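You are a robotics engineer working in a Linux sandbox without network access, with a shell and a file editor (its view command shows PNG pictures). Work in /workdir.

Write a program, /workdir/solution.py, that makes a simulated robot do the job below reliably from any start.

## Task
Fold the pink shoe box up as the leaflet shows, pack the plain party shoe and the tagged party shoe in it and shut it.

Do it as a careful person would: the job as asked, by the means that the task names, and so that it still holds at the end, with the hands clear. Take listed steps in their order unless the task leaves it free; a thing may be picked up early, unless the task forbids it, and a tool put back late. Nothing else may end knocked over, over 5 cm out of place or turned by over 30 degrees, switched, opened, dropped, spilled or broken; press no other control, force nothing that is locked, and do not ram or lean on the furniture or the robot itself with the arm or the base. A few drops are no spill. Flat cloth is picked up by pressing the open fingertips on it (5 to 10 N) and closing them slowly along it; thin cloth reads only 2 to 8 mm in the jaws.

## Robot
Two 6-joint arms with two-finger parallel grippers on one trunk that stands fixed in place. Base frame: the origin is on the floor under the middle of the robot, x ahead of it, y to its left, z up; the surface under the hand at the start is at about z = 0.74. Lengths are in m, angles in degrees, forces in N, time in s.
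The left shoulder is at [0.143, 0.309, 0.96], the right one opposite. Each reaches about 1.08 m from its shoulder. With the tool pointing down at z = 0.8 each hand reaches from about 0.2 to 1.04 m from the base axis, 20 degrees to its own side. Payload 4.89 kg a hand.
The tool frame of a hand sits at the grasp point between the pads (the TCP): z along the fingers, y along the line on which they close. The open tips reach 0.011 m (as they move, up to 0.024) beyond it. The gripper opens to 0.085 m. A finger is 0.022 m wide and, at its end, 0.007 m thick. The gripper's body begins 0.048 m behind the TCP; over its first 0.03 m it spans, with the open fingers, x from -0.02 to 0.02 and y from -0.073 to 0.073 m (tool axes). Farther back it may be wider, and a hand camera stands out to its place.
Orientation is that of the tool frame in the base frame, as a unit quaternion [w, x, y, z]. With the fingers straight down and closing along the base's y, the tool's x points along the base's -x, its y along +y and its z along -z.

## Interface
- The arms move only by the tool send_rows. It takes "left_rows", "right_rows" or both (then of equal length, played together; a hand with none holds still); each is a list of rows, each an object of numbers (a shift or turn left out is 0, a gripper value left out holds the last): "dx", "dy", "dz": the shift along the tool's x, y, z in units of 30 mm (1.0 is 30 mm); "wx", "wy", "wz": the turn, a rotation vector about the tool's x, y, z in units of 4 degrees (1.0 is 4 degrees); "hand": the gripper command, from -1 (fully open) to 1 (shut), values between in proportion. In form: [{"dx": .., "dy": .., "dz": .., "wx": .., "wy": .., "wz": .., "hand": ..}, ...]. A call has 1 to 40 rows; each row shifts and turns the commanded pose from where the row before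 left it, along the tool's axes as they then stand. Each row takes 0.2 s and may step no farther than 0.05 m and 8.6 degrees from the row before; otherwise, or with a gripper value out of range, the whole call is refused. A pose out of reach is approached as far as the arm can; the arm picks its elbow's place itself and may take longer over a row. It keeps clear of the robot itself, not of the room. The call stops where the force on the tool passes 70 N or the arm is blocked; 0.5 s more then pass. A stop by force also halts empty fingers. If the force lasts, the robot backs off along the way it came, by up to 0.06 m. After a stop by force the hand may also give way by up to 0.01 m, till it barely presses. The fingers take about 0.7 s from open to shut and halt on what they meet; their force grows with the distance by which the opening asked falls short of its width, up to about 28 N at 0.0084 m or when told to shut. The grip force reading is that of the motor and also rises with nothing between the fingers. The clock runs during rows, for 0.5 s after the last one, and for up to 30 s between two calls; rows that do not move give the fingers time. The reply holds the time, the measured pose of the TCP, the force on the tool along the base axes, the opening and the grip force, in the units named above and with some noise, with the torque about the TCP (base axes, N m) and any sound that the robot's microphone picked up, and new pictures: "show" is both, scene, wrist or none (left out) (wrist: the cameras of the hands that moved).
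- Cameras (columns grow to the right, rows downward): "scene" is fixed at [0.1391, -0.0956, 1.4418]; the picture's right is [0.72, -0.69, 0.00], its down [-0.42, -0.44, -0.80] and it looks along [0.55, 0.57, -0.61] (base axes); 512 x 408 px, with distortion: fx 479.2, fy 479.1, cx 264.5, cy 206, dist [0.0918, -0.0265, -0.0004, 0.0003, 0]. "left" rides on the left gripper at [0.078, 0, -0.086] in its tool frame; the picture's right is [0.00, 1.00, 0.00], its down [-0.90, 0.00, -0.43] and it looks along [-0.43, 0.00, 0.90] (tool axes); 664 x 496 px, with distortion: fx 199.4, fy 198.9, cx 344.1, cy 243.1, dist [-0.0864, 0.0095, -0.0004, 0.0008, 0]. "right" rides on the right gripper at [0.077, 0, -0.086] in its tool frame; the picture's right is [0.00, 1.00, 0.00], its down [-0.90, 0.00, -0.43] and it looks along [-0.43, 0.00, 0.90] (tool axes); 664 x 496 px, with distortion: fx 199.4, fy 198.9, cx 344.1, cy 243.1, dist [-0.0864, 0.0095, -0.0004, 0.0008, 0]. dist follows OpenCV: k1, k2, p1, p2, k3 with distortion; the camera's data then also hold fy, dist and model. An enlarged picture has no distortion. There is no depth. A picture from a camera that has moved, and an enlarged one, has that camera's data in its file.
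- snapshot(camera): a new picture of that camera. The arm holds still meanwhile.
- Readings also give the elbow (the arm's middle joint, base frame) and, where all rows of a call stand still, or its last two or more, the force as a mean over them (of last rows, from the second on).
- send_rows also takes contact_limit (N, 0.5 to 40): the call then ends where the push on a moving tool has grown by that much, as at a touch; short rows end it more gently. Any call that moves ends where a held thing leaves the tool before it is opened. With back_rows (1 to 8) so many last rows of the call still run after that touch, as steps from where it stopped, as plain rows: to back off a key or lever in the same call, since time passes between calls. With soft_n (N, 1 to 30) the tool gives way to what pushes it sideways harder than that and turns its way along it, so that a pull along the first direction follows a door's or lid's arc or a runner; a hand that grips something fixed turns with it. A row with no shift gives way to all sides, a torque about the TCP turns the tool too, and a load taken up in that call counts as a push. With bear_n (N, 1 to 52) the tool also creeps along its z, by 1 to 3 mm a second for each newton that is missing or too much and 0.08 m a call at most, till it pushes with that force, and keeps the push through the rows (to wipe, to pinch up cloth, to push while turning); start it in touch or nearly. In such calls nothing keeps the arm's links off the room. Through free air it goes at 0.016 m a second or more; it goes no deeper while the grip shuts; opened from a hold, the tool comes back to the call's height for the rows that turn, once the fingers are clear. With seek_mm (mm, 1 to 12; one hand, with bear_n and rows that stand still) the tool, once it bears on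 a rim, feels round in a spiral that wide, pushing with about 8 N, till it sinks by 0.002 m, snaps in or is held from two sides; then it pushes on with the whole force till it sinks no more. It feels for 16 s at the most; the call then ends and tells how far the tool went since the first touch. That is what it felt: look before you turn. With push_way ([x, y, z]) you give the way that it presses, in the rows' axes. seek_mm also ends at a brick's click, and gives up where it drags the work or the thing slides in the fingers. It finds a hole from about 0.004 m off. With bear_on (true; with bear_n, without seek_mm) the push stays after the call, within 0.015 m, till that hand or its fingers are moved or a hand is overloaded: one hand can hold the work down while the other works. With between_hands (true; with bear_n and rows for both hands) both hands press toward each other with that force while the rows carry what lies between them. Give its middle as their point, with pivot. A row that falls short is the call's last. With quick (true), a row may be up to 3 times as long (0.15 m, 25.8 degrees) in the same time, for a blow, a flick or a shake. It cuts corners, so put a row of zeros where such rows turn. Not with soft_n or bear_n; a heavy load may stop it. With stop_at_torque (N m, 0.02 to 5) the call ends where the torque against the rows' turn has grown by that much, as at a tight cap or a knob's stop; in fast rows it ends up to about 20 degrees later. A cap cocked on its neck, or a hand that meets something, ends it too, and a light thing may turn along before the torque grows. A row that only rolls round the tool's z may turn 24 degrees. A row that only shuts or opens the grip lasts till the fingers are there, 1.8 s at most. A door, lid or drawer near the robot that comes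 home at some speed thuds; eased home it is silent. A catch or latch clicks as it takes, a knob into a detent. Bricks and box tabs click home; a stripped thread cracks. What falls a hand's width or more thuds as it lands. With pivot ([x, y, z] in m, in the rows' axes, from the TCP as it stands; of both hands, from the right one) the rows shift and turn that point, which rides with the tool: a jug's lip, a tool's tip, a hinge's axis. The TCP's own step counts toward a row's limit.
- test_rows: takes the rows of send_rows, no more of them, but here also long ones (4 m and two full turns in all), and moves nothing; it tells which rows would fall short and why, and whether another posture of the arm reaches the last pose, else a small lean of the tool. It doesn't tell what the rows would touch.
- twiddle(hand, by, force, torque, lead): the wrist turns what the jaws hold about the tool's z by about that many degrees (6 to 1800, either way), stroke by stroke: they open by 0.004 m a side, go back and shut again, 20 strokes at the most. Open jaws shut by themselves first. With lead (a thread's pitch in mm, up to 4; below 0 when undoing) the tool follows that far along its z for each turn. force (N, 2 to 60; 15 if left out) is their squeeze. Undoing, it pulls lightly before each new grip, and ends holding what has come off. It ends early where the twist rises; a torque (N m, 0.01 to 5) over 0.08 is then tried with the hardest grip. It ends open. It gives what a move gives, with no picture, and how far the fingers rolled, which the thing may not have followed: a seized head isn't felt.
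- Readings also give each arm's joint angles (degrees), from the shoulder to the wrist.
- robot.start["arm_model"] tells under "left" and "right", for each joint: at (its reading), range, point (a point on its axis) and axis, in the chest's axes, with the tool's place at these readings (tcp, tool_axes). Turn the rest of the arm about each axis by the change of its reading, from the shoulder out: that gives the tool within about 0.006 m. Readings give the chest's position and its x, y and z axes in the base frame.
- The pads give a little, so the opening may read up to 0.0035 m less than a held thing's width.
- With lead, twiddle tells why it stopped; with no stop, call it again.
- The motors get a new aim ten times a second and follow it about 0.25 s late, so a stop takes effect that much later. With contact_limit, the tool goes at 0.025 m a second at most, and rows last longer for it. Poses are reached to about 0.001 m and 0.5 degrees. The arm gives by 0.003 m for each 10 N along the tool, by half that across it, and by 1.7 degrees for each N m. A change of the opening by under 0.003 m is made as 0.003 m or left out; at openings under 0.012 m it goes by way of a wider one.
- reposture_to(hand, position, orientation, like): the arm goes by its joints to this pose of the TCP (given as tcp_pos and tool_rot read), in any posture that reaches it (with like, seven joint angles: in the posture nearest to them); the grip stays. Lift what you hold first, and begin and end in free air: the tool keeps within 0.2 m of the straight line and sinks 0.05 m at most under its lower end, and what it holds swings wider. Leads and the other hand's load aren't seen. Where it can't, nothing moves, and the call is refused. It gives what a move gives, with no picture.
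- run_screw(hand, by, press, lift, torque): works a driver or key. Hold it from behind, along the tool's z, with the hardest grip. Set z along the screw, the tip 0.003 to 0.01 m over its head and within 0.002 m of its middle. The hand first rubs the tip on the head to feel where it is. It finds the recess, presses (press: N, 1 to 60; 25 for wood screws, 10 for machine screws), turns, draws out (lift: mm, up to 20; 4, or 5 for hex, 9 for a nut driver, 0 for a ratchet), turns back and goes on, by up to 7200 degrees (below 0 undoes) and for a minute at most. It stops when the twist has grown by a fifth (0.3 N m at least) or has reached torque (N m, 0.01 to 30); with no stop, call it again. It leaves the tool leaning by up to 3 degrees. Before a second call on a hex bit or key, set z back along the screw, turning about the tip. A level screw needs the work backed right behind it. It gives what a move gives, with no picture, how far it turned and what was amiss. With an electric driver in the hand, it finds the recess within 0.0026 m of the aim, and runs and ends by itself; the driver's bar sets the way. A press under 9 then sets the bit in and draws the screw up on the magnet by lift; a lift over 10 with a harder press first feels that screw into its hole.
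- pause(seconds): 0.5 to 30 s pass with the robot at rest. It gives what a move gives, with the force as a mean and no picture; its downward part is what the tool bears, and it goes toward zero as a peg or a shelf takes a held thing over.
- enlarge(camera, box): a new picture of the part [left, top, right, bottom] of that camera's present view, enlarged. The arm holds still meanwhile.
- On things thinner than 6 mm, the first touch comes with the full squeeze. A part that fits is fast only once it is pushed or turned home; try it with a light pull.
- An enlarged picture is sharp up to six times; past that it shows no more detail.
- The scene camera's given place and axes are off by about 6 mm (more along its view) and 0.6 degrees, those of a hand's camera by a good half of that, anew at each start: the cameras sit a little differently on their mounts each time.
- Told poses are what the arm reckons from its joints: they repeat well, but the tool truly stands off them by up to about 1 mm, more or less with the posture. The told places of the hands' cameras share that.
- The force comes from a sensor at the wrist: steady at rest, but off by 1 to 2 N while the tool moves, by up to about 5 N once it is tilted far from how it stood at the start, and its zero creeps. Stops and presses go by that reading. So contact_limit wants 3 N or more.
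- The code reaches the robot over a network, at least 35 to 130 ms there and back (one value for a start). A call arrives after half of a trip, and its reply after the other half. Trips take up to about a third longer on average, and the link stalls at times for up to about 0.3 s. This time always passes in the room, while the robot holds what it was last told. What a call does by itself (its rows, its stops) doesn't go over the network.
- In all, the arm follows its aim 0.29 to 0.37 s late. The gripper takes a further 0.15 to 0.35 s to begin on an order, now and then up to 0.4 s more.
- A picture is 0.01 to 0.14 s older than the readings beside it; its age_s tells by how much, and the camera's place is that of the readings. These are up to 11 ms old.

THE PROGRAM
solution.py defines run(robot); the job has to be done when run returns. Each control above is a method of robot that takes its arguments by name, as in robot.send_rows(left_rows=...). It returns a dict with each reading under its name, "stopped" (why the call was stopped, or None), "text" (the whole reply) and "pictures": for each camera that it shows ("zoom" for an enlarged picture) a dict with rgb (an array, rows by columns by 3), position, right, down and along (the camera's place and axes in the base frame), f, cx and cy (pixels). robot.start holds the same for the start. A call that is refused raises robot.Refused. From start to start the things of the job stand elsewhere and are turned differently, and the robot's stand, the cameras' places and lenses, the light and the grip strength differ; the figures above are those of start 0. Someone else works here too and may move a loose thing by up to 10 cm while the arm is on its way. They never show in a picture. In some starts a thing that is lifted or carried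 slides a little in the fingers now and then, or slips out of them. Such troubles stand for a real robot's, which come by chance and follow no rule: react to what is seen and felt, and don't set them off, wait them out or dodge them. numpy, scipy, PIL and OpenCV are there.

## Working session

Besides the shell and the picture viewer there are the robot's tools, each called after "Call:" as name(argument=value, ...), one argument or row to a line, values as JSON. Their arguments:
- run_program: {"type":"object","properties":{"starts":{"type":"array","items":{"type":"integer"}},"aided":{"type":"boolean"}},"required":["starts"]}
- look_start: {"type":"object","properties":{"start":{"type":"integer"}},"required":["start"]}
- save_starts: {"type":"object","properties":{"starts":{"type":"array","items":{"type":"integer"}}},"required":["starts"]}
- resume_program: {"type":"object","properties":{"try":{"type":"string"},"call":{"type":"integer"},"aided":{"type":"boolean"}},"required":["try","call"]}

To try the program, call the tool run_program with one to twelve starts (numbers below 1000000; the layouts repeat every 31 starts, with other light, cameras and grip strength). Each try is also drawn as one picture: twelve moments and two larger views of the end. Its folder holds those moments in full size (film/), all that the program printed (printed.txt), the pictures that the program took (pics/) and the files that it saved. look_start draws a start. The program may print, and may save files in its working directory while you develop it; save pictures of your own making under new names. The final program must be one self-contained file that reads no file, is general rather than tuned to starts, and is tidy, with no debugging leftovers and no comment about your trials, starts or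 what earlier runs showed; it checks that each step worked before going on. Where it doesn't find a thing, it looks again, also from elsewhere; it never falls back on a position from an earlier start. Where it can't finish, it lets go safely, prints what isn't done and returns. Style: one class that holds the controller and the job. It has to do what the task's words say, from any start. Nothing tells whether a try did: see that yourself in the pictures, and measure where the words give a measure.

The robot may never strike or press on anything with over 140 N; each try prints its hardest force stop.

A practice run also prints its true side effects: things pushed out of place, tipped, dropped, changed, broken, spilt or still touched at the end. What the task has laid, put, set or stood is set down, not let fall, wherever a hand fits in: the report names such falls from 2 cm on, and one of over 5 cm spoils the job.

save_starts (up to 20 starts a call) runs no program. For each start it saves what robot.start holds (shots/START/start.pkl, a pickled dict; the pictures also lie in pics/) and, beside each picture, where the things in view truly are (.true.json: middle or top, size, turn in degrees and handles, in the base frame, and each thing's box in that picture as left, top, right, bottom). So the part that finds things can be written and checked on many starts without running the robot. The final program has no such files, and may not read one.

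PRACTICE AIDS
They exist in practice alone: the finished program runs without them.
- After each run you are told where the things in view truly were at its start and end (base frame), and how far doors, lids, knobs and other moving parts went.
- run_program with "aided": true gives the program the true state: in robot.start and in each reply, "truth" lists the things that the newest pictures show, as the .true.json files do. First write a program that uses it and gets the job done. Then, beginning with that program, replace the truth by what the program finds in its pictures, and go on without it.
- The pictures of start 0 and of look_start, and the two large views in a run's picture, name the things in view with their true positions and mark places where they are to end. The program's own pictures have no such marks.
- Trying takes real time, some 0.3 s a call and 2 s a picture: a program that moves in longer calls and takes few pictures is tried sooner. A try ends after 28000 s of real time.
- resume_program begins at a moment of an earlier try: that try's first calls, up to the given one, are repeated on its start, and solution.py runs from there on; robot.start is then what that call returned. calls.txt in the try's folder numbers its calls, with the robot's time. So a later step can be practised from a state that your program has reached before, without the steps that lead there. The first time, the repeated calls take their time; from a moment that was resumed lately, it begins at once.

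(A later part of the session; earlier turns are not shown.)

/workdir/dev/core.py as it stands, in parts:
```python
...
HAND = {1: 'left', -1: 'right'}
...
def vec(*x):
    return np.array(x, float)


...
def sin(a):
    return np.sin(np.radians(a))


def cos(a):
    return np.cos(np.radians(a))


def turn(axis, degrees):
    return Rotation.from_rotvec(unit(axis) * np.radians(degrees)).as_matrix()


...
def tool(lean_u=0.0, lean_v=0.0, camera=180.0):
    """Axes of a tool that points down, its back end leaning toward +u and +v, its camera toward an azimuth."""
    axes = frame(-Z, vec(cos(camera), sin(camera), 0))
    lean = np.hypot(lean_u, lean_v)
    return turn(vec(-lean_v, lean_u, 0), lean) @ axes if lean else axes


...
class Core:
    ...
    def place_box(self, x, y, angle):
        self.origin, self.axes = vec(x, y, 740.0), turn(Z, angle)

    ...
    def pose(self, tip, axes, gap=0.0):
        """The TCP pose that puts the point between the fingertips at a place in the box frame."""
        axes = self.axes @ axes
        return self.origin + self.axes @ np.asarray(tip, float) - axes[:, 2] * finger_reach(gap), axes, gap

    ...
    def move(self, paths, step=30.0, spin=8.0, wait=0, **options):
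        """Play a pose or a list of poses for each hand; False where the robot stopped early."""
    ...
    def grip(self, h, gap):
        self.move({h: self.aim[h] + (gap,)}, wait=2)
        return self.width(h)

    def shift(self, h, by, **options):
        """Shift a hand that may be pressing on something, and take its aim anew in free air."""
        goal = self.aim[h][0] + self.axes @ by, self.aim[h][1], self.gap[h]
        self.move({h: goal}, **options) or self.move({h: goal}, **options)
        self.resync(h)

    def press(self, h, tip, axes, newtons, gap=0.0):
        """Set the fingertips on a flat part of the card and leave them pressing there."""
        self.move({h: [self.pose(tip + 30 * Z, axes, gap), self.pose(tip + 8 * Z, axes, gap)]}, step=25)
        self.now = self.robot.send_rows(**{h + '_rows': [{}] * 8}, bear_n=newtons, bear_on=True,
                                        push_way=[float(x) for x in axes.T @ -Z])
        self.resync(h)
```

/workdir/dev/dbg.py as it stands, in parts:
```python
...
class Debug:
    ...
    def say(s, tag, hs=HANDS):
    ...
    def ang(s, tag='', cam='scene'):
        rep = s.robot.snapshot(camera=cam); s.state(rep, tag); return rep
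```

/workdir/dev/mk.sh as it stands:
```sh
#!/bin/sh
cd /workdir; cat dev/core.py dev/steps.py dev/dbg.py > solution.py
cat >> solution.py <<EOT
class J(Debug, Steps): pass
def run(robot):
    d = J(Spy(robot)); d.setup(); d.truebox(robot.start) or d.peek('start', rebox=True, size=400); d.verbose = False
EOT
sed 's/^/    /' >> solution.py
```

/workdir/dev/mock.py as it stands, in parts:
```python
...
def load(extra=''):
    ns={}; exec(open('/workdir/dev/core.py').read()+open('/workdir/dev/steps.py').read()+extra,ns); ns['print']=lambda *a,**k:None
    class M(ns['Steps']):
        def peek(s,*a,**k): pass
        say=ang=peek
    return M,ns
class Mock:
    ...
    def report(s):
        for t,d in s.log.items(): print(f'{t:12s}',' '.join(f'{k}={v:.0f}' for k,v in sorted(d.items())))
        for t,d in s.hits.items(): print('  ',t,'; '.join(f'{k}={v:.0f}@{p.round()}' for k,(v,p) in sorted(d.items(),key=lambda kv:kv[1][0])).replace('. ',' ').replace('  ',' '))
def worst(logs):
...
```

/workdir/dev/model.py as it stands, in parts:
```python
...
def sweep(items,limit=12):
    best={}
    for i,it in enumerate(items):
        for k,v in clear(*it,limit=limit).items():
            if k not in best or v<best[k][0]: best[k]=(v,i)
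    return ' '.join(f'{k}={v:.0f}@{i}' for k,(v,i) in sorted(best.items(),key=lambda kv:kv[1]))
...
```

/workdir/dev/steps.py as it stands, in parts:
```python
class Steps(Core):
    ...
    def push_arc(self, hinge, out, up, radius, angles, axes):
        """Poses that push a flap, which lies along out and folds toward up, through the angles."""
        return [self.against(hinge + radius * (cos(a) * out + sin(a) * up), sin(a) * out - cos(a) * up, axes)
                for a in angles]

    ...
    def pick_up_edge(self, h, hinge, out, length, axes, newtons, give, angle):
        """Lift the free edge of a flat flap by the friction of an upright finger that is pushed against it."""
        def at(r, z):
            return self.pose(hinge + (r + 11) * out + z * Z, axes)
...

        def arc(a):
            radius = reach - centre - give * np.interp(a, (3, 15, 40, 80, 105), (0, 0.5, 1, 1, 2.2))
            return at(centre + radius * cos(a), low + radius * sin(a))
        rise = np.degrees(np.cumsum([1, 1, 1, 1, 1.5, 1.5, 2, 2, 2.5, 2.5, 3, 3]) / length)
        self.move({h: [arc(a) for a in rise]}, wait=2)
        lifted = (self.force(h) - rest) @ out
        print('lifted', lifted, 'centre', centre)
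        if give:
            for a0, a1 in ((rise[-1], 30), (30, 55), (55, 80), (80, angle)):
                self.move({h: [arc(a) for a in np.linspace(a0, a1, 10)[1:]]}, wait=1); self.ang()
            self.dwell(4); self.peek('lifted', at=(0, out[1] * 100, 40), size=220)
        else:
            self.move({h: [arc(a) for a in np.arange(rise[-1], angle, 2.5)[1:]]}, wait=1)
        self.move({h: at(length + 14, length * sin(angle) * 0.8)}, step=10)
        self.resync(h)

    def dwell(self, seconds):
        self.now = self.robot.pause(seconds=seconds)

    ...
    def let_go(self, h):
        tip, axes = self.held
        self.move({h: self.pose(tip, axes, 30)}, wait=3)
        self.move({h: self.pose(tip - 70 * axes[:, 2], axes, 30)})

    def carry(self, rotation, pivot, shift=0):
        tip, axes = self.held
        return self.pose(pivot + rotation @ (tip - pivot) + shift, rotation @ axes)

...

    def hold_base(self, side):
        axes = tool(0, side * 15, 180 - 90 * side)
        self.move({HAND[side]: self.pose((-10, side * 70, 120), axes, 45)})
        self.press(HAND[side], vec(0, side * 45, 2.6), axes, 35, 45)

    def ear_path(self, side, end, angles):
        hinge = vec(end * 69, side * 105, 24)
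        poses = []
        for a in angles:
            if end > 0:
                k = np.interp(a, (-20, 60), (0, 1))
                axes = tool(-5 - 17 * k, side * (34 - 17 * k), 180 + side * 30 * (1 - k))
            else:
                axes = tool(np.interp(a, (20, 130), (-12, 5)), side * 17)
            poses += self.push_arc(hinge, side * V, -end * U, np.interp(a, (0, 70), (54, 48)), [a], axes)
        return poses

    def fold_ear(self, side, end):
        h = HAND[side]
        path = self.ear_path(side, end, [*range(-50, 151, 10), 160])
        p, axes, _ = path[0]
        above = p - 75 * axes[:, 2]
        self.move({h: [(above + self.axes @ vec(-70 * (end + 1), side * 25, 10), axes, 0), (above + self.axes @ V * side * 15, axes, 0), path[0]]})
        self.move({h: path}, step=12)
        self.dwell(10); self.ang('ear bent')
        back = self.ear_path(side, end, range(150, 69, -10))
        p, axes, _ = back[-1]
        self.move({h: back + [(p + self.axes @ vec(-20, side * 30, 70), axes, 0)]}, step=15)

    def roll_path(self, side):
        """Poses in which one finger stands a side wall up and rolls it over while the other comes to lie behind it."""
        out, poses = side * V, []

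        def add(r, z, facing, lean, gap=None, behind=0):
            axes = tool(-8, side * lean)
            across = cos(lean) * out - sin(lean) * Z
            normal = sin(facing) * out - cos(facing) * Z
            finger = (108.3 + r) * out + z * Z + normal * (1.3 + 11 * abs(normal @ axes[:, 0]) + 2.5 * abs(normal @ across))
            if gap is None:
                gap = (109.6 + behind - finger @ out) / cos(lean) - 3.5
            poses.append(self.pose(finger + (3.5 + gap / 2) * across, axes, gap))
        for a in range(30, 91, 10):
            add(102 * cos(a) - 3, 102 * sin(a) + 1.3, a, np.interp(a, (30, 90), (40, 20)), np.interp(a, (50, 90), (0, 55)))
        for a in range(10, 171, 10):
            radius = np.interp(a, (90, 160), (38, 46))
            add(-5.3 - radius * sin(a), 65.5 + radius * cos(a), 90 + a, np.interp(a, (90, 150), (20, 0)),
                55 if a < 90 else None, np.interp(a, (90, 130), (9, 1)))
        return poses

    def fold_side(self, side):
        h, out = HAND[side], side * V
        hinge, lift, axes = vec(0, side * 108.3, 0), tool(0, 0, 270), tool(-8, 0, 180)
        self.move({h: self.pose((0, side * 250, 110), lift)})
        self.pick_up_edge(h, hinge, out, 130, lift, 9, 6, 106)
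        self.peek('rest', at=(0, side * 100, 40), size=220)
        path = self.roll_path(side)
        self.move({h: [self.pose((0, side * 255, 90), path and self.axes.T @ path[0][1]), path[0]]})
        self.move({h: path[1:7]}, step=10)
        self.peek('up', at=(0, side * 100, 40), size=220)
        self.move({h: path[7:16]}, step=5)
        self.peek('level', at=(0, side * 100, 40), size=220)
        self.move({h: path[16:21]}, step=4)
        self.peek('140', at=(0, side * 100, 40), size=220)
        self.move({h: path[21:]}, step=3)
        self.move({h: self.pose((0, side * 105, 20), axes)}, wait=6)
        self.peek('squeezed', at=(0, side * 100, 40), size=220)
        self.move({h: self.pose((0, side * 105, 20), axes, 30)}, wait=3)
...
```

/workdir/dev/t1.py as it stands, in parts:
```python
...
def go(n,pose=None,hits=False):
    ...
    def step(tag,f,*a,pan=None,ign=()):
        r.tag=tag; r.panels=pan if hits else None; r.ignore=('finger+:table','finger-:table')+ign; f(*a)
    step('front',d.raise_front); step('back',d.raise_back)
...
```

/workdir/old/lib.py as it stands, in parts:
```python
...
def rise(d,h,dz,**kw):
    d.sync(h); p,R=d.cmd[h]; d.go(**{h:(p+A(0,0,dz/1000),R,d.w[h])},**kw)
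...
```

Call:
resume_program(
  try="028_start10",
  call=88,
  aided=true,
)

```text
start 10: the program ran to its end; ended at 275 s after 31 calls; force stops 0; side effects: shoebox is still touched; picture: runs/030_start10/film.png
truly, at the start (base frame, m): pink shoe box middle [0.659, -0.012, 0.741], turned -126.0 degrees; plain party shoe middle [0.974, 0.12, 0.76], turned -64.0 degrees; pink shoe box inside top [0.663, -0.014, 0.743], turned -126.0 degrees; tagged party shoe middle [0.6, -0.288, 0.76], turned -12.0 degrees; pink shoe box left front ear middle [0.657, 0.157, 0.741], turned to -0.0 degrees (shut 90.0, open 0.0); pink shoe box right back ear middle [0.661, -0.18, 0.741], turned to 0.0 degrees (shut 90.0, open 0.0); pink shoe box right lid wing middle [0.753, -0.227, 0.741], turned to 0.0 degrees (shut 90.0, open 0.0); pink shoe box left inner wall middle [0.781, 0.159, 0.741], turned to 0.0 degrees (shut 90.0, open 0.0); pink shoe box left wall top middle [0.761, 0.131, 0.741], turned to 0.0 degrees (shut 90.0, open 0.0); pink shoe box right inner wall middle [0.538, -0.182, 0.741], turned to 0.0 degrees (shut 90.0, open 0.0); pink shoe box right wall top middle [0.558, -0.154, 0.741], turned to 0.0 degrees (shut 90.0, open 0.0); pink shoe box left outer wall middle [0.741, 0.102, 0.741], turned to 0.0 degrees (shut 90.0, open 0.0); pink shoe box right outer wall middle [0.578, -0.126, 0.741], turned to 0.0 degrees (shut 90.0, open 0.0); pink shoe box front wall middle [0.578, 0.047, 0.741], turned to 0.0 degrees (shut 90.0, open 0.0); pink shoe box back wall middle [0.741, -0.07, 0.741], turned to -0.0 degrees (shut 90.0, open 0.0); pink shoe box lid middle [0.822, -0.128, 0.741], turned to -0.0 degrees (shut 90.0, open 0.0)
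truly, at the end (base frame, m): pink shoe box middle [0.663, -0.011, 0.741], turned -125.0 degrees; plain party shoe middle [0.974, 0.12, 0.76], turned -64.0 degrees; pink shoe box inside top [0.666, -0.013, 0.743], turned -125.0 degrees; tagged party shoe middle [0.6, -0.288, 0.76], turned -12.0 degrees; pink shoe box back wall middle [0.72, -0.052, 0.773], turned to 88.0 degrees (shut 90.0, open 0.0); pink shoe box front wall middle [0.606, 0.03, 0.773], turned to 88.1 degrees (shut 90.0, open 0.0); pink shoe box left outer wall middle [0.744, 0.103, 0.742], turned to 0.1 degrees (shut 90.0, open 0.0); pink shoe box left back ear middle [0.807, 0.051, 0.771], turned to -21.4 degrees (shut 90.0, open 0.0); pink shoe box left front ear middle [0.671, 0.146, 0.771], turned to -27.2 degrees (shut 90.0, open 0.0); pink shoe box left wall top middle [0.764, 0.132, 0.742], turned to -0.6 degrees (shut 90.0, open 0.0); pink shoe box lid middle [0.724, -0.054, 0.872], turned to -1.3 degrees (shut 90.0, open 0.0); pink shoe box left lid wing middle [0.794, 0.044, 0.874], turned to 0.9 degrees (shut 90.0, open 0.0); pink shoe box right inner wall middle [0.604, -0.094, 0.774], turned to 94.7 degrees (shut 90.0, open 0.0); pink shoe box right outer wall middle [0.6, -0.1, 0.773], turned to 89.6 degrees (shut 90.0, open 0.0); pink shoe box left inner wall middle [0.784, 0.16, 0.742], turned to 0.5 degrees (shut 90.0, open 0.0); pink shoe box right back ear middle [0.634, -0.119, 0.773], turned to 89.6 degrees (shut 90.0, open 0.0)
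truly, parts that move: pink shoe box left front ear turns from 90 (shut) to 0 (open) degrees: -0 at the start, -27.2 to -0 on the way, -27.2 at the end; pink shoe box right back ear turns from 90 (shut) to 0 (open) degrees: 0 at the start, 0 to 98.7 on the way, 89.6 at the end; pink shoe box right lid wing turns from 90 (shut) to 0 (open) degrees: 0 at the start, 0 to 132 on the way, 72.7 at the end; pink shoe box left inner wall turns from 90 (shut) to 0 (open) degrees: 0 at the start, 0 to 0.5 on the way, 0.5 at the end; pink shoe box left wall top turns from 90 (shut) to 0 (open) degrees: 0 at the start, -0.6 to 0 on the way, -0.6 at the end; pink shoe box right inner wall turns from 90 (shut) to 0 (open) degrees: 0 at the start, 0 to 120.9 on the way, 94.7 at the end; pink shoe box right wall top turns from 90 (shut) to 0 (open) degrees: 0 at the start, 0 to 85.9 on the way, 84.6 at the end; pink shoe box left outer wall turns from 90 (shut) to 0 (open) degrees: 0 at the start, 0 to 0.1 on the way, 0.1 at the end
0. 0. 1.] a0.0 t0 BW=83 FW=85 LBE=-21 LFE=-27 LOW=0 LWT=-1 RBE=90 RFE=90 RIW=121 RLW=73 ROW=90 RWT=55
[5] |r [ 27.8 -104.7 30. ] F[-1.4 3.8 -0.5] w9.7
   TRUTH   box [0. 0. 1.] a0.0 t0 BW=83 FW=86 LBE=-21 LFE=-27 LOW=0 LWT=-1 RBE=90 RFE=90 RIW=120 RLW=73 ROW=90 RWT=59
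[7] |r [ 28.6 -104.6 27.1] F[-0.1 2.5 2.1] w9.2 err[0.6 0.2 2.1]
   TRUTH   box [0. 0. 1.] a0.0 t0 BW=83 FW=86 LBE=-21 LFE=-27 LOW=0 LWT=-1 RBE=90 RFE=90 RIW=119 RLW=73 ROW=90 RWT=60
[9] |r [ 28.5 -105. 21.9] F[0.4 2.9 2.4] w9.2 err[ 0.5 -0.1 1.9]
   TRUTH   box [0. 0. 1.] a0.0 t0 BW=83 FW=86 LBE=-21 LFE=-27 LOW=0 LWT=-1 RBE=90 RFE=90 RIW=119 RLW=73 ROW=90 RWT=61
[11] |r [ 28.3 -104.8 18.3] F[0.9 1.7 3.2] w9.2 err[0.4 0.2 2.3]
   TRUTH   box [0. 0. 1.] a0.0 t0 BW=83 FW=86 LBE=-21 LFE=-27 LOW=0 LWT=-1 RBE=90 RFE=90 RIW=119 RLW=73 ROW=90 RWT=61
[13] |r [ 28.2 -104.9 14.2] F[-0.2 3.3 3.3] w9.2 err[ 0.3 -0. 2.3]
   TRUTH   box [0. 0. 1.] a0.0 t0 BW=83 FW=86 LBE=-21 LFE=-27 LOW=0 LWT=-1 RBE=90 RFE=90 RIW=119 RLW=73 ROW=90 RWT=61
[15] |r [ 27.8 -104.9 12.9] F[1. 0.2 7.8] w9.7 err[-0.1 0.1 5. ]
   TRUTH   box [0. 0. 1.] a0.0 t0 BW=83 FW=86 LBE=-21 LFE=-27 LOW=0 LWT=-1 RBE=90 RFE=90 RIW=118 RLW=73 ROW=90 RWT=61
[17] |r [ 27.8 -105.1 12.1] F[-0.6 0.8 15. ] w9.7 err[-0. -0.1 8.2]
   TRUTH   box [0. 0. 1.] a0.0 t0 BW=84 FW=86 LBE=-21 LFE=-27 LOW=0 LWT=-1 RBE=90 RFE=90 RIW=114 RLW=73 ROW=90 RWT=66
[19] |r [ 27.9 -105.1 10.9] F[-0.5 0. 20.4] w9.7 err[ 0.1 -0. 11.1]
   TRUTH   box [0. 0. 1.] a0.0 t0 BW=84 FW=86 LBE=-21 LFE=-27 LOW=0 LWT=-1 RBE=90 RFE=90 RIW=105 RLW=73 ROW=90 RWT=76
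[21] |r [ 27.7 -105. 9.5] F[-0.1 -2. 27.1] w9.2 err[ 0. -0.1 13.7] ## heard: click, click
   TRUTH   box [0. 0. 1.] a0.0 t0 BW=88 FW=88 LBE=-21 LFE=-27 LOW=0 LWT=-1 RBE=90 RFE=90 RIW=95 RLW=73 ROW=90 RWT=86
   TRUTH pressed  box [0. 0. 1.] a0.0 t0 BW=88 FW=88 LBE=-21 LFE=-27 LOW=0 LWT=-1 RBE=90 RFE=90 RIW=95 RLW=73 ROW=90 RWT=86
[25] |r [ 27.5 -105.1 9.3] F[-0.2 -2.3 28. ] w9.2 err[-0. -0.1 13.6]
   TRUTH   box [0. 0. 1.] a0.0 t0 BW=88 FW=88 LBE=-21 LFE=-27 LOW=0 LWT=-1 RBE=90 RFE=90 RIW=95 RLW=73 ROW=90 RWT=86
[27] |r [ 27.2 -104.4 10.4] F[ 1.4 -1.5 5.4] w25.2 err[-0.2 0.6 14.3]
   TRUTH   box [0. 0. 1.] a0.0 t0 BW=88 FW=88 LBE=-21 LFE=-27 LOW=0 LWT=-1 RBE=90 RFE=90 RIW=95 RLW=73 ROW=90 RWT=85
[29] |r [ -1.7 -105.5 99.2] F[ 0.8 -0.5 0.7] w25.2 err[ 0.6 -0.6 2.9]
[30] |r [ -2.1 -275.6 99.2] F[ 0.3 -0.5 0.3] w25.2
   TRUTH done  box [0. 0. 1.] a0.0 t0 BW=88 FW=88 L=-1 LBE=-21 LFE=-27 LIW=0 LLW=1 LOW=0 LWT=-1 RBE=90 RIW=95 ROW=90
```

```bash
cd /workdir
cat dev/layouts.py; cd dev; python3 layouts.py; python3 - <<'EOF'
import json
t=json.load(open('/workdir/shots/10/pics/000_scene.true.json'))
t=t['things'] if isinstance(t,dict) else t
for x in t:
    if 'now' not in x: print(x)
print([x for x in t if 'now' in x][0])
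print(sorted(x['name'] for x in t))
EOF
```

```text
import json,glob,numpy as np,pickle
def layout(s):
    d={}
    for f in glob.glob(f'/workdir/shots/{s}/pics/*.true.json'):
        for t in json.load(open(f))['things']: d[t['name']]=t
    return d
if __name__=='__main__':
  for s in range(16):
    d=layout(s); b=d['pink shoe box']; c=np.array(b['centre']); a=np.radians(b['yaw']+90)
    R=np.array([[np.cos(a),np.sin(a),0],[-np.sin(a),np.cos(a),0],[0,0,1]])
    out=[f'{s:2d} {c[0]:.3f} {c[1]:.3f} a={np.degrees(a):.0f}']
    for k in ['plain party shoe','tagged party shoe','leaflet']:
        if k in d: out.append(f"{k[:5]} {np.round(1000*(R@(np.array(d[k]['centre'])-c))[:2])} {(d[k]['yaw']-np.degrees(a)+180)%360-180:.0f}")
    print('  '.join(out))
 0 0.549 0.478 a=2  plain [202. 245.] 23  tagge [  88. -297.] 15
 1 0.676 -0.088 a=-18  plain [309. 130.] -39  tagge [  68. -281.] -6
 2 0.627 -0.085 a=-39  plain [248. 233.] -26  tagge [ 139. -272.] -14  leafl [431. -50.] -98
 3 0.614 0.001 a=-71  plain [-55. 305.] 35  tagge [ 336. -101.] 55  leafl [417. 203.] -64
 4 0.564 -0.064 a=-32  plain [277. 234.] -6  tagge [  27. -278.] 8
 5 0.692 0.069 a=-65  plain [120. 306.] 15  tagge [ 279. -190.] 27  leafl [450. 106.] -70
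 6 0.691 0.047 a=-58  plain [ -2. 315.] -9  tagge [ 226. -207.] 32
 7 0.690 -0.004 a=-54  plain [161. 261.] -1  tagge [ 267. -199.] -24
 8 0.699 -0.057 a=-28  plain [198. 215.] -37  tagge [  67. -330.] -11
 9 0.675 -0.140 a=-59  plain [133. 269.] 11  tagge [ 225. -223.] 21
10 0.659 -0.012 a=-36  plain [177. 292.] -28  tagge [ 114. -258.] 24
11 0.534 -0.047 a=-26  plain [269. 268.] -55  tagge [  20. -284.] -20
12 0.664 0.011 a=-66  plain [166. 313.] 48  tagge [ 220. -231.] 18
13 0.664 -0.038 a=-59  plain [180. 257.] 17  tagge [ 248. -233.] 29
14 0.704 0.084 a=-53  plain [178. 238.] 5  tagge [ 221. -260.] 18
15 0.630 0.035 a=-30  plain [296. 210.] -13  tagge [ 113. -302.] -38
{'name': 'pink shoe box', 'centre': [0.659, -0.012, 0.741], 'size': [0.216, 0.138, 0.003], 'yaw': -126.0, 'tilt': 0, 'foot_top_z': [0.74, 0.743], 'box': [185, 235, 309, 346]}
{'name': 'plain party shoe', 'centre': [0.974, 0.12, 0.76], 'size': [0.167, 0.06, 0.04], 'yaw': -64.0, 'tilt': 0, 'foot_top_z': [0.74, 0.78], 'box': [197, 152, 267, 178]}
{'name': 'pink shoe box inside', 'top': [0.663, -0.014, 0.743], 'size': [0.172, 0.111], 'yaw': -126.0}
{'name': 'tagged party shoe', 'centre': [0.6, -0.288, 0.76], 'size': [0.167, 0.06, 0.04], 'yaw': -12.0, 'tilt': 0, 'foot_top_z': [0.74, 0.78], 'box': [363, 303, 412, 393]}
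{'name': 'pink shoe box left front ear', 'centre': [0.657, 0.157, 0.741], 'handles': [[0.676, 0.175, 0.741]], 'moves': 'turns', 'axis': [0.81, -0.58, 0.0], 'pivot': [0.638, 0.133, 0.741], 'now': -0.0, 'shut_open': [90.0, 0.0], 'box': [151, 251, 186, 285]}
['pink shoe box', 'pink shoe box back wall', 'pink shoe box front wall', 'pink shoe box inside', 'pink shoe box left front ear', 'pink shoe box left inner wall', 'pink shoe box left outer wall', 'pink shoe box left wall top', 'pink shoe box lid', 'pink shoe box right back ear', 'pink shoe box right inner wall', 'pink shoe box right lid wing', 'pink shoe box right outer wall', 'pink shoe box right wall top', 'plain party shoe', 'tagged party shoe']
```

View /workdir/pics/tops.png

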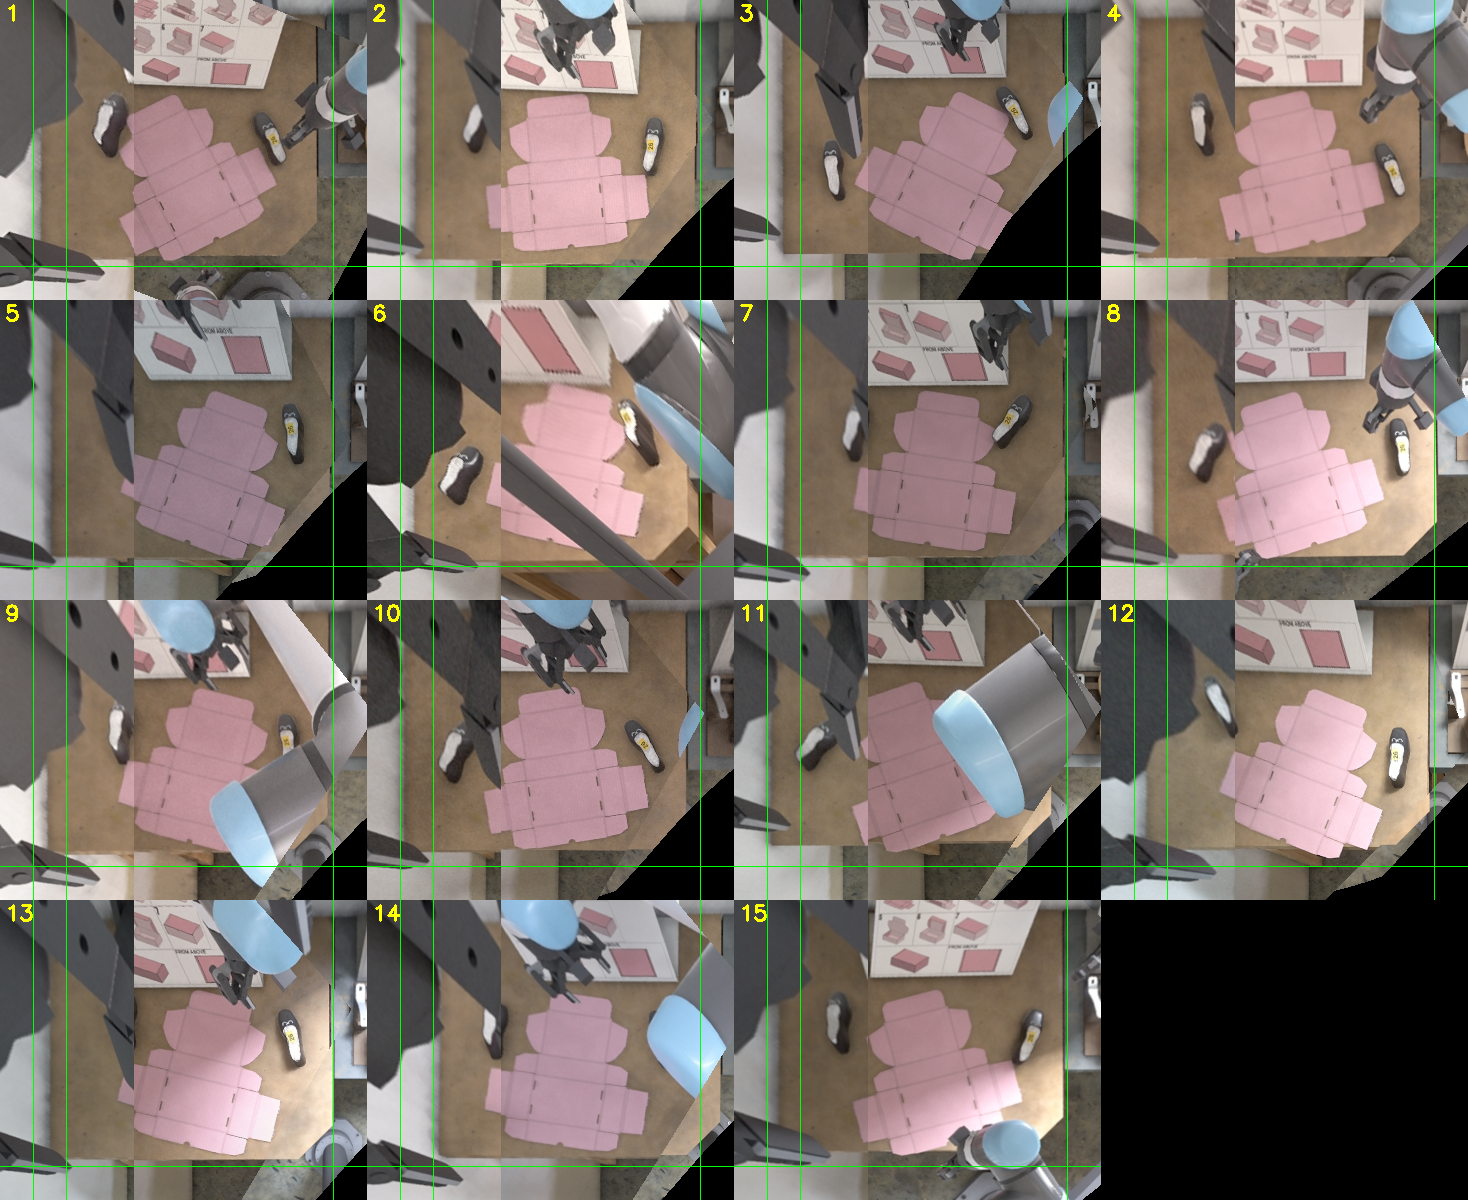

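```bash
cd /workdir; python3 - <<'EOF'
s=open('dev/steps.py').read()
a=s.index("        if give:\n            for a0"); b=s.index("        self.move({h: at(length + 14")
s=s[:a]+'''        self.move({h: [arc(a) for a in np.arange(rise[-1], angle, 2.5)[1:]]}, wait=1)
        self.dwell(3)
'''+s[b:]
a=s.index("    def hold_base"); b=s.index("    def fold_ear")
s=s[:a]+'''    def hold_base(self, side):
        axes = tool(-5, side * 15, 180 - 90 * side)
        self.move({HAND[side]: self.pose((-12, side * 70, 120), axes, 45)})
        self.press(HAND[side], vec(-4, side * 45, 2.6), axes, 35, 45)

    def ear_path(self, side, end, angles):
        hinge = vec(end * 69, side * 105, 24)
        poses = []
        for a in angles:
            if end > 0:
                axes = tool(np.interp(a, (-20, 30), (-5, -22)), side * np.interp(a, (10, 70), (42, 17)),
                            180 + side * np.interp(a, (10, 70), (30, 0)))
            else:
                axes = tool(np.interp(a, (70, 130), (-12, 5)), side * 17)
            poses += self.push_arc(hinge, side * V, -end * U, np.interp(a, (0, 70), (54, 46)), [a], axes)
        return poses

'''+s[b:]
a=s.index("    def roll_path")
s=s[:a]+'''    def roll_path(self, side):
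        """Poses in which one finger stands a side wall up and rolls it over while the other comes to lie behind it."""
        out, poses = side * V, []

        def add(r, z, facing, lean, gap=None, behind=0):
            axes = tool(-8, side * lean)
            across = cos(lean) * out - sin(lean) * Z
            normal = sin(facing) * out - cos(facing) * Z
            finger = (108.3 + r) * out + z * Z + normal * (1.3 + 11 * abs(normal @ axes[:, 0]) + 2.5 * abs(normal @ across))
            if gap is None:
                gap = (109.6 + behind - finger @ out) / cos(lean) - 3.5
            poses.append(self.pose(finger + (3.5 + gap / 2) * across, axes, gap))
        for a in range(30, 91, 10):
            add(102 * cos(a) - 3, 102 * sin(a) + 1.3, a, np.interp(a, (30, 90), (40, 20)), np.interp(a, (50, 90), (0, 55)))
        for a in range(10, 171, 10):
            radius = np.interp(a, (90, 160), (38, 44))
            add(-5.3 - radius * sin(a), 66.5 + radius * cos(a), 90 + a, np.interp(a, (90, 150), (20, 0)),
                55 if a < 90 else None, np.interp(a, (90, 130), (9, 1)))
        return poses

    def fold_side(self, side):
        h, out = HAND[side], side * V
        hinge, lift = vec(-8, side * 108.3, 0), tool(0, 0, 270)
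        self.move({h: self.pose((-8, side * 250, 110), lift)})
        self.pick_up_edge(h, hinge, out, 130, lift, 9, 6, 100)
        path = self.roll_path(side)
        self.move({h: [self.pose((0, side * 255, 90), self.axes.T @ path[0][1]), path[0]]})
        self.move({h: path[1:7]}, step=10)
        self.move({h: path[7:]}, step=5); self.ang('rolled')
        axes = tool(-37)
        self.move({h: [self.pose((10, side * 105, 28), tool(-15), 14), self.pose((42, side * 105, 30), axes, 14)]}, step=6)
        self.move({h: self.pose((42, side * 105, 28), axes, 9)}, wait=2)
        self.move({h: self.pose((42, side * 105, 0), axes, 9)}, step=2, wait=3); self.say('clicked?')
        self.move({h: self.pose((42, side * 105, 26), axes, 9)}, step=10)
        self.grip(h, 26)
        self.move({h: self.pose((-20, side * 105, 110), axes, 26)})
'''
open('dev/steps.py','w').write(s)
EOF
cat > dev/t3.py <<'EOF'
from mock import *
M,ns=load()
r=Mock(10); d=M(r); r.ctl=d; d.place_box(*r.c[:2],r.a)
def step(tag,f,*a,pan=None,ign=()):
    r.tag=tag; r.panels=pan; r.ignore=('finger+:table','finger-:table')+ign; f(*a)
P=dict(FW=90,BW=90,RFE=-27,LFE=-27,RBE=-22,LBE=-22)
step('park',d.move,{'right':d.pose((0,-230,160),tool(0,-25,180))})
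step('hold',d.hold_base,1,pan=P,ign=('base',))
step('B',d.fold_ear,-1,1,pan=P,ign=('RBE',)); P.update(RBE=95,BW=84)
step('F',d.fold_ear,-1,-1,pan=P,ign=('RFE',)); P.update(RFE=95,FW=85)
step('S',d.fold_side,-1,pan=P,ign=('RFE','RBE','ROW','RIW','RWT','base'));P.update(ROW=90,RWT=90,RIW=90,FW=88,BW=88,RFE=90,RBE=90)
step('up',d.move,{'left':d.pose((-10,230,160),tool(0,20,180))})
step('hold2',d.hold_base,-1,pan=P,ign=('base',))
step('LB',d.fold_ear,1,1,pan=P,ign=('LBE',)); P.update(LBE=95,BW=86)
step('LF',d.fold_ear,1,-1,pan=P,ign=('LFE',)); P.update(LFE=95,FW=86)
step('LS',d.fold_side,1,pan=P,ign=('LFE','LBE','LOW','LIW','LWT','base'))
r.report()
EOF
cd dev; time python3 t3.py
```

```text
park         arms=380 elb=33 errr=0 j5=70 j6=137 leafu=90 low=162 wallv=-147
hold         arms=249 elb=74 errl=0 j5=74 j6=63 leafu=15 low=65 wallv=291
B            arms=56 elb=18 errr=0 j5=55 j6=101 leafu=162 low=54 wallv=-26
F            arms=58 elb=32 errr=0 j5=76 j6=111 leafu=18 low=78 wallv=-33
S            arms=56 elb=14 errr=0 j5=55 j6=109 leafu=74 low=40 wallv=-30
up           arms=104 elb=57 errl=0 j5=73 j6=71 leafu=7 low=78 wallv=420
hold2        arms=202 elb=55 errr=0 j5=59 j6=118 leafu=42 low=65 wallv=-28
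LB           arms=56 elb=12 errl=0 j5=47 j6=144 leafu=100 low=54 wallv=495
LF           arms=58 elb=58 errl=0 j5=65 j6=137 leafu=-19 low=78 wallv=328
LS           arms=39 elb=53 errl=0 j5=54 j6=103 leafu=34 low=40 wallv=501
   hold l link:FW=0@[-4 45 11.]
   B r plug:RLW=8@[ 42 -66 24.]; r plug:L=9@[ 42 -66 24.]
   S r cam:FW=7@[ 42 -105  8.]
   hold2 r link:FW=2@[ -4 -45 11.]
   LS l cam:FW=8@[ 42 105  8.]
real	0m27.814s
user	0m26.746s
sys	0m0.945s
```

```bash
cd /workdir/dev; cat > /tmp/a.py <<'EOF'
import sys; sys.path.insert(0,'/workdir/dev')
from model import *
P=dict(FW=90,BW=90,RFE=90,LFE=-27,RBE=90,LBE=-22,ROW=90,RWT=90,RIW=90)
for cam,lu,lv,u,v,g in [(270,0,-15,-3,-45,36),(270,0,-15,-4,-45,30),(270,-2,-15,-3,-45,30),(270,0,-15,0,-45,45),(235,0,-15,0,-45,45),(225,-5,-10,0,-40,55),(180,-8,-10,0,-35,55),(180,-8,-5,0,-35,60),(180,-8,0,0,-40,70)]:
    R=tool(lu,lv,cam); print((cam,lu,lv,u,v,g), sweep([(vec(u,v,z),R,g,P) for z in (4,20,40,70)],limit=15))
EOF
python3 /tmp/a.py
```

```text
(270, 0, -15, -3, -45, 36) finger+:base=0@0 finger-:base=0@0 finger+:table=1@0 finger-:table=1@0 link:L=2@0 link:FW=8@0 link:BW=13@0 link:RLW=14@0
(270, 0, -15, -4, -45, 30) finger+:base=0@0 finger-:base=0@0 finger+:table=1@0 finger-:table=1@0 link:L=4@0 link:FW=8@0 link:RLW=15@0
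(270, -2, -15, -3, -45, 30) finger+:base=0@0 finger-:base=0@0 finger+:table=0@0 finger-:table=2@0 link:L=6@0 link:FW=6@0 link:RLW=15@0
(270, 0, -15, 0, -45, 45) finger+:base=0@0 finger-:base=0@0 link:L=0@0 finger-:table=1@0 finger+:table=1@0 link:BW=8@0 link:FW=8@0 link:RLW=13@0
(235, 0, -15, 0, -45, 45) finger-:table=-3@0 finger-:base=0@0 link:RBE=0@0 link:ROW=0@0 link:RWT=0@0 link:RIW=0@0 finger+:base=2@0 link:RLW=3@0 link:L=4@0 finger+:table=5@0 link:BW=10@0 body:RWT=12@0 body:ROW=13@0 link:FW=13@0 body:RIW=14@0
(225, -5, -10, 0, -40, 55) finger-:table=-0@0 finger-:base=0@0 link:RWT=0@0 link:RIW=0@0 link:RBE=1@0 finger+:base=1@0 link:ROW=1@0 finger+:table=4@0 link:FW=9@0 body:RWT=15@0
(180, -8, -10, 0, -35, 55) finger-:table=-3@0 finger-:base=0@0 link:RFE=0@0 link:ROW=0@0 link:RWT=0@0 link:RIW=0@0 link:RBE=1@0 finger+:base=5@0 finger+:table=7@0
(180, -8, -5, 0, -35, 60) finger-:table=-1@0 finger-:base=0@0 link:RWT=0@0 link:RIW=0@0 link:RFE=1@0 link:ROW=1@0 finger+:base=2@0 link:RBE=3@0 finger+:table=5@0
(180, -8, 0, 0, -40, 70) finger+:base=0@0 finger-:base=0@0 link:RFE=0@0 link:ROW=0@0 link:RWT=0@0 link:RIW=0@0 finger+:table=2@0 finger-:table=2@0 link:RBE=3@0 finger-:RIW=13@0 finger-:RWT=15@2
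```

```bash
cd /workdir; python3 - <<'EOF'
s=open('dev/steps.py').read()
a=s.index("    def hold_base"); b=s.index("    def ear_path")
s=s[:a]+'''    def hold_base(self, side):
        axes = tool(0, side * 15, 180 - 90 * side)
        self.move({HAND[side]: self.pose((-15, side * 70, 120), axes, 32)})
        self.press(HAND[side], vec(-7, side * 45, 2.6), axes, 35, 32)

    def hold_side(self, side):
        h, tip, axes = HAND[side], vec(-10, side * 105, 35), tool(-8)
        self.move({h: [self.pose(tip - 80 * axes[:, 2], axes, 35), self.pose(tip, axes, 35)]})
        self.move({h: self.pose(tip, axes)}, wait=3)
        self.held = tip, axes

    def slide_box(self, h, shift, angle):
        """Slide the box, which the hand holds, over the table."""
        self.move({h: [self.carry(turn(Z, k * angle), np.zeros(3), k * shift + Z) for k in np.linspace(0, 1, 7)]}, step=12, wait=2)
        self.origin, self.axes = self.origin + self.axes @ shift, self.axes @ turn(Z, angle)

'''+s[b:]
open('dev/steps.py','w').write(s)
EOF
cat > dev/t6.py <<'EOF'
from mock import *
from multiprocessing import Pool
M,ns=load()
WALL=dict(zip(range(1,16),np.array([475,440,455,490,450,470,425,415,440,490,510,470,460,385,465])+10))
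def one(n):
    r=Mock(n); d=M(r); r.ctl=d; d.place_box(*r.c[:2],r.a)
    def step(tag,f,*a):
        r.tag=tag; f(*a)
    step('front',d.raise_front); step('back',d.raise_back)
    step('hold',d.hold_base,1); step('RB',d.fold_ear,-1,1); step('RF',d.fold_ear,-1,-1); step('RS',d.fold_side,-1)
    step('up',d.shift,'left',120*Z)
    step('drag',d.hold_side,-1); step('drag',d.slide_box,'right',vec(0,-120,0),float(sys.argv[1])-r.a); step('drag',d.let_go,'right')
    step('up2',d.move,{'left':d.pose((-10,200,160),tool(0,10,180))})
    step('hold2',d.hold_base,-1); step('LB',d.fold_ear,1,1); step('LF',d.fold_ear,1,-1); step('LS',d.fold_side,1)
    for t in r.log.values(): t['wallv']-=WALL[n]; t.pop('low')
    return n,r.log
with Pool(2) as p: worst(dict(p.map(one,range(1,16))))
EOF
cd dev; time python3 t6.py -35
```

```text
front        arms=18(5) elb=22(11) errl=0(3) errr=0(5) j5=57(5) j6=72(1) leafu=231(3) wallv=-136(3)
back         arms=59(1) elb=13(3) errl=0(5) errr=0(12) j5=30(1) j6=11(3) leafu=411(1) wallv=-38(9)
hold         arms=248(5) elb=36(9) errl=0(9) j5=66(5) j6=30(5) leafu=58(3) wallv=-53(9)
RB           arms=56(9) elb=2(4) errr=0(11) j5=48(1) j6=38(3) leafu=217(1) wallv=-423(14)
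RF           arms=10(5) elb=12(11) errr=0(11) j5=65(3) j6=55(3) leafu=54(1) wallv=-419(14)
RS           arms=20(5) elb=1(4) errr=0(15) j5=49(1) j6=56(3) leafu=148(1) wallv=-422(14)
up           arms=26(5) elb=36(9) errl=0(9) j5=75(11) j6=31(5) leafu=47(3) wallv=-154(14)
drag         arms=48(5) elb=22(11) errr=0(9) j5=60(13) j6=60(3) leafu=65(1) wallv=-423(14)
up2          arms=183(1) elb=39(9) errl=0(1) j5=75(11) j6=39(5) leafu=9(3) wallv=-147(8)
hold2        arms=197(1) elb=23(11) errr=0(1) j5=77(1) j6=118(9) leafu=98(1) wallv=-541(14)
LB           arms=55(7) elb=2(8) errl=108(1) j5=45(11) j6=145(5) leafu=141(1) wallv=-21(8)
LF           arms=59(7) elb=33(3) errl=0(15) j5=65(5) j6=134(5) leafu=34(1) wallv=-174(8)
LS           arms=38(7) elb=34(3) errl=0(3) j5=50(9) j6=84(11) leafu=86(1) wallv=-10(8)
real	0m18.647s
user	0m34.059s
sys	0m0.275s
```

```bash
cd /workdir; python3 - <<'EOF'
s=open('dev/steps.py').read()
a=s.index("    def ear_path"); b=s.index("    def roll_path")
s=s[:a]+'''    def ear_path(self, side, end, angles):
        hinge = vec(end * 69, side * 105, 24)
        poses = []
        for a in angles:
            if end > 0:
                axes = tool(np.interp(a, (0, 60), (-8, -22)), side * np.interp(a, (60, 110), (24, 15)),
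                            180 - side * np.interp(a, (40, 100), (90, 0)))
                radius = np.interp(a, (40, 90), (60, 46))
            else:
                axes = tool(np.interp(a, (70, 130), (-12, 5)), side * 15)
                radius = np.interp(a, (0, 70), (54, 46))
            poses += self.push_arc(hinge, side * V, -end * U, radius, [a], axes)
        return poses

    def fold_ear(self, side, end):
        h = HAND[side]
        path = self.ear_path(side, end, [*range(-50, 151, 10), 160])
        p, axes, _ = path[0]
        out, up = self.axes @ V * side, 75 * Z
        self.move({h: [(p + up + 55 * out - 50 * (end + 1) * self.axes @ U, axes, 0), (p + up * 0.7 + 55 * out, axes, 0),
                       (p + 25 * out, axes, 0), path[0]]})
        self.move({h: path}, step=12)
        self.dwell(10)
        back = self.ear_path(side, end, range(150, 89, -10))
        p, axes, _ = back[-1]
        self.move({h: back + [(p + 28 * out, axes, 0), (p + 45 * out + up - 20 * self.axes @ U, axes, 0)]}, step=15)

'''+s[b:]
s=s.replace("for a in range(30, 91, 10):\n            add(102 * cos(a) - 3, 102 * sin(a) + 1.3, a, np.interp(a, (30, 90), (40, 20)), np.interp(a, (50, 90), (0, 55)))",
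 "for a in range(30, 91, 10):\n            add(102 * cos(a) - 3, 102 * sin(a) + 1.3, a, np.interp(a, (30, 90), (26, 20)), np.interp(a, (50, 90), (0, 55)))")
s=s.replace("self.pose((0, side * 255, 90), self.axes.T @ path[0][1])","self.pose((0, side * 235, 70), self.axes.T @ path[0][1])")
open('dev/steps.py','w').write(s)
EOF
cd dev; python3 t3.py
```

```text
park         arms=380 elb=33 errr=0 j5=70 j6=137 leafu=90 low=162 wallv=-147
hold         arms=249 elb=74 errl=0 j5=76 j6=63 leafu=20 low=67 wallv=292
B            arms=52 elb=33 errr=0 j5=71 j6=119 leafu=172 low=68 wallv=-23
F            arms=56 elb=31 errr=0 j5=77 j6=110 leafu=17 low=79 wallv=-30
S            arms=57 elb=24 errr=0 j5=55 j6=109 leafu=74 low=40 wallv=-30
up           arms=106 elb=57 errl=0 j5=73 j6=71 leafu=12 low=80 wallv=420
hold2        arms=203 elb=55 errr=0 j5=59 j6=118 leafu=54 low=67 wallv=-27
LB           arms=52 elb=37 errl=0 j5=58 j6=51 leafu=114 low=68 wallv=426
LF           arms=56 elb=57 errl=0 j5=64 j6=132 leafu=-18 low=79 wallv=330
LS           arms=38 elb=55 errl=0 j5=64 j6=103 leafu=34 low=40 wallv=436
   hold l link:L=6@[-7 45 11.]; l link:FW=7@[-7 45 11.]
   B r plug:RLW=0@[ 98 -158  24.]; r body:RLW=1@[ 123 -134  24.]; r plug:L=9@[ 42 -66 24.]
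   S r cam:FW=7@[ 42 -105  8.]
   hold2 r link:FW=10@[ -7 -45 11.]; r link:L=10@[ -7 -45 11.]
   LB l body:LLW=0@[123 134 24.]; l plug:LLW=0@[108 152 24.]
   LS l cam:FW=8@[ 42 105  8.]
```

```bash
cd /workdir; python3 - <<'EOF'
s=open('dev/steps.py').read()
s=s.replace("tool(np.interp(a, (0, 60), (-8, -22)), side * np.interp(a, (60, 110), (24, 15)),","tool(np.interp(a, (-30, 60), (4, -23)), side * np.interp(a, (40, 110), (27, 15)),")
s=s.replace("[*range(-50, 151, 10), 160]","range(-40, 161, 10)")
open('dev/steps.py','w').write(s)
EOF
cd dev; python3 t3.py | tail -7; cd ..; dev/mk.sh <<'EOF'
d.gap['left']=45
d.shift('left', 120*Z)
d.move({'left': d.pose((-10,200,160),tool(0,10,180))})
d.hold_side(-1); d.slide_box('right', vec(0,-110,0), 6); d.let_go('right')
d.peek('slid', size=260, rebox=True)
d.hold_base(-1)
for e in (1,-1):
    d.fold_ear(1,e); d.ang('ear')
d.fold_side(1)
d.shift('right', 120*Z)
d.move({'left': d.pose((-60,220,200),tool()), 'right': d.pose((60,-260,250),tool())})
d.peek('done', size=200)
EOF
```

```text
LS           arms=38 elb=55 errl=0 j5=64 j6=103 leafu=34 low=40 wallv=436
   hold l link:L=6@[-7 45 11.]; l link:FW=7@[-7 45 11.]
   B r plug:RLW=6@[ 93 -160  24.]
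   S r cam:FW=7@[ 42 -105  8.]
   hold2 r link:FW=10@[ -7 -45 11.]; r link:L=10@[ -7 -45 11.]
   LB l plug:LLW=5@[ 93 160 24.]
   LS l cam:FW=8@[ 42 105  8.]
```

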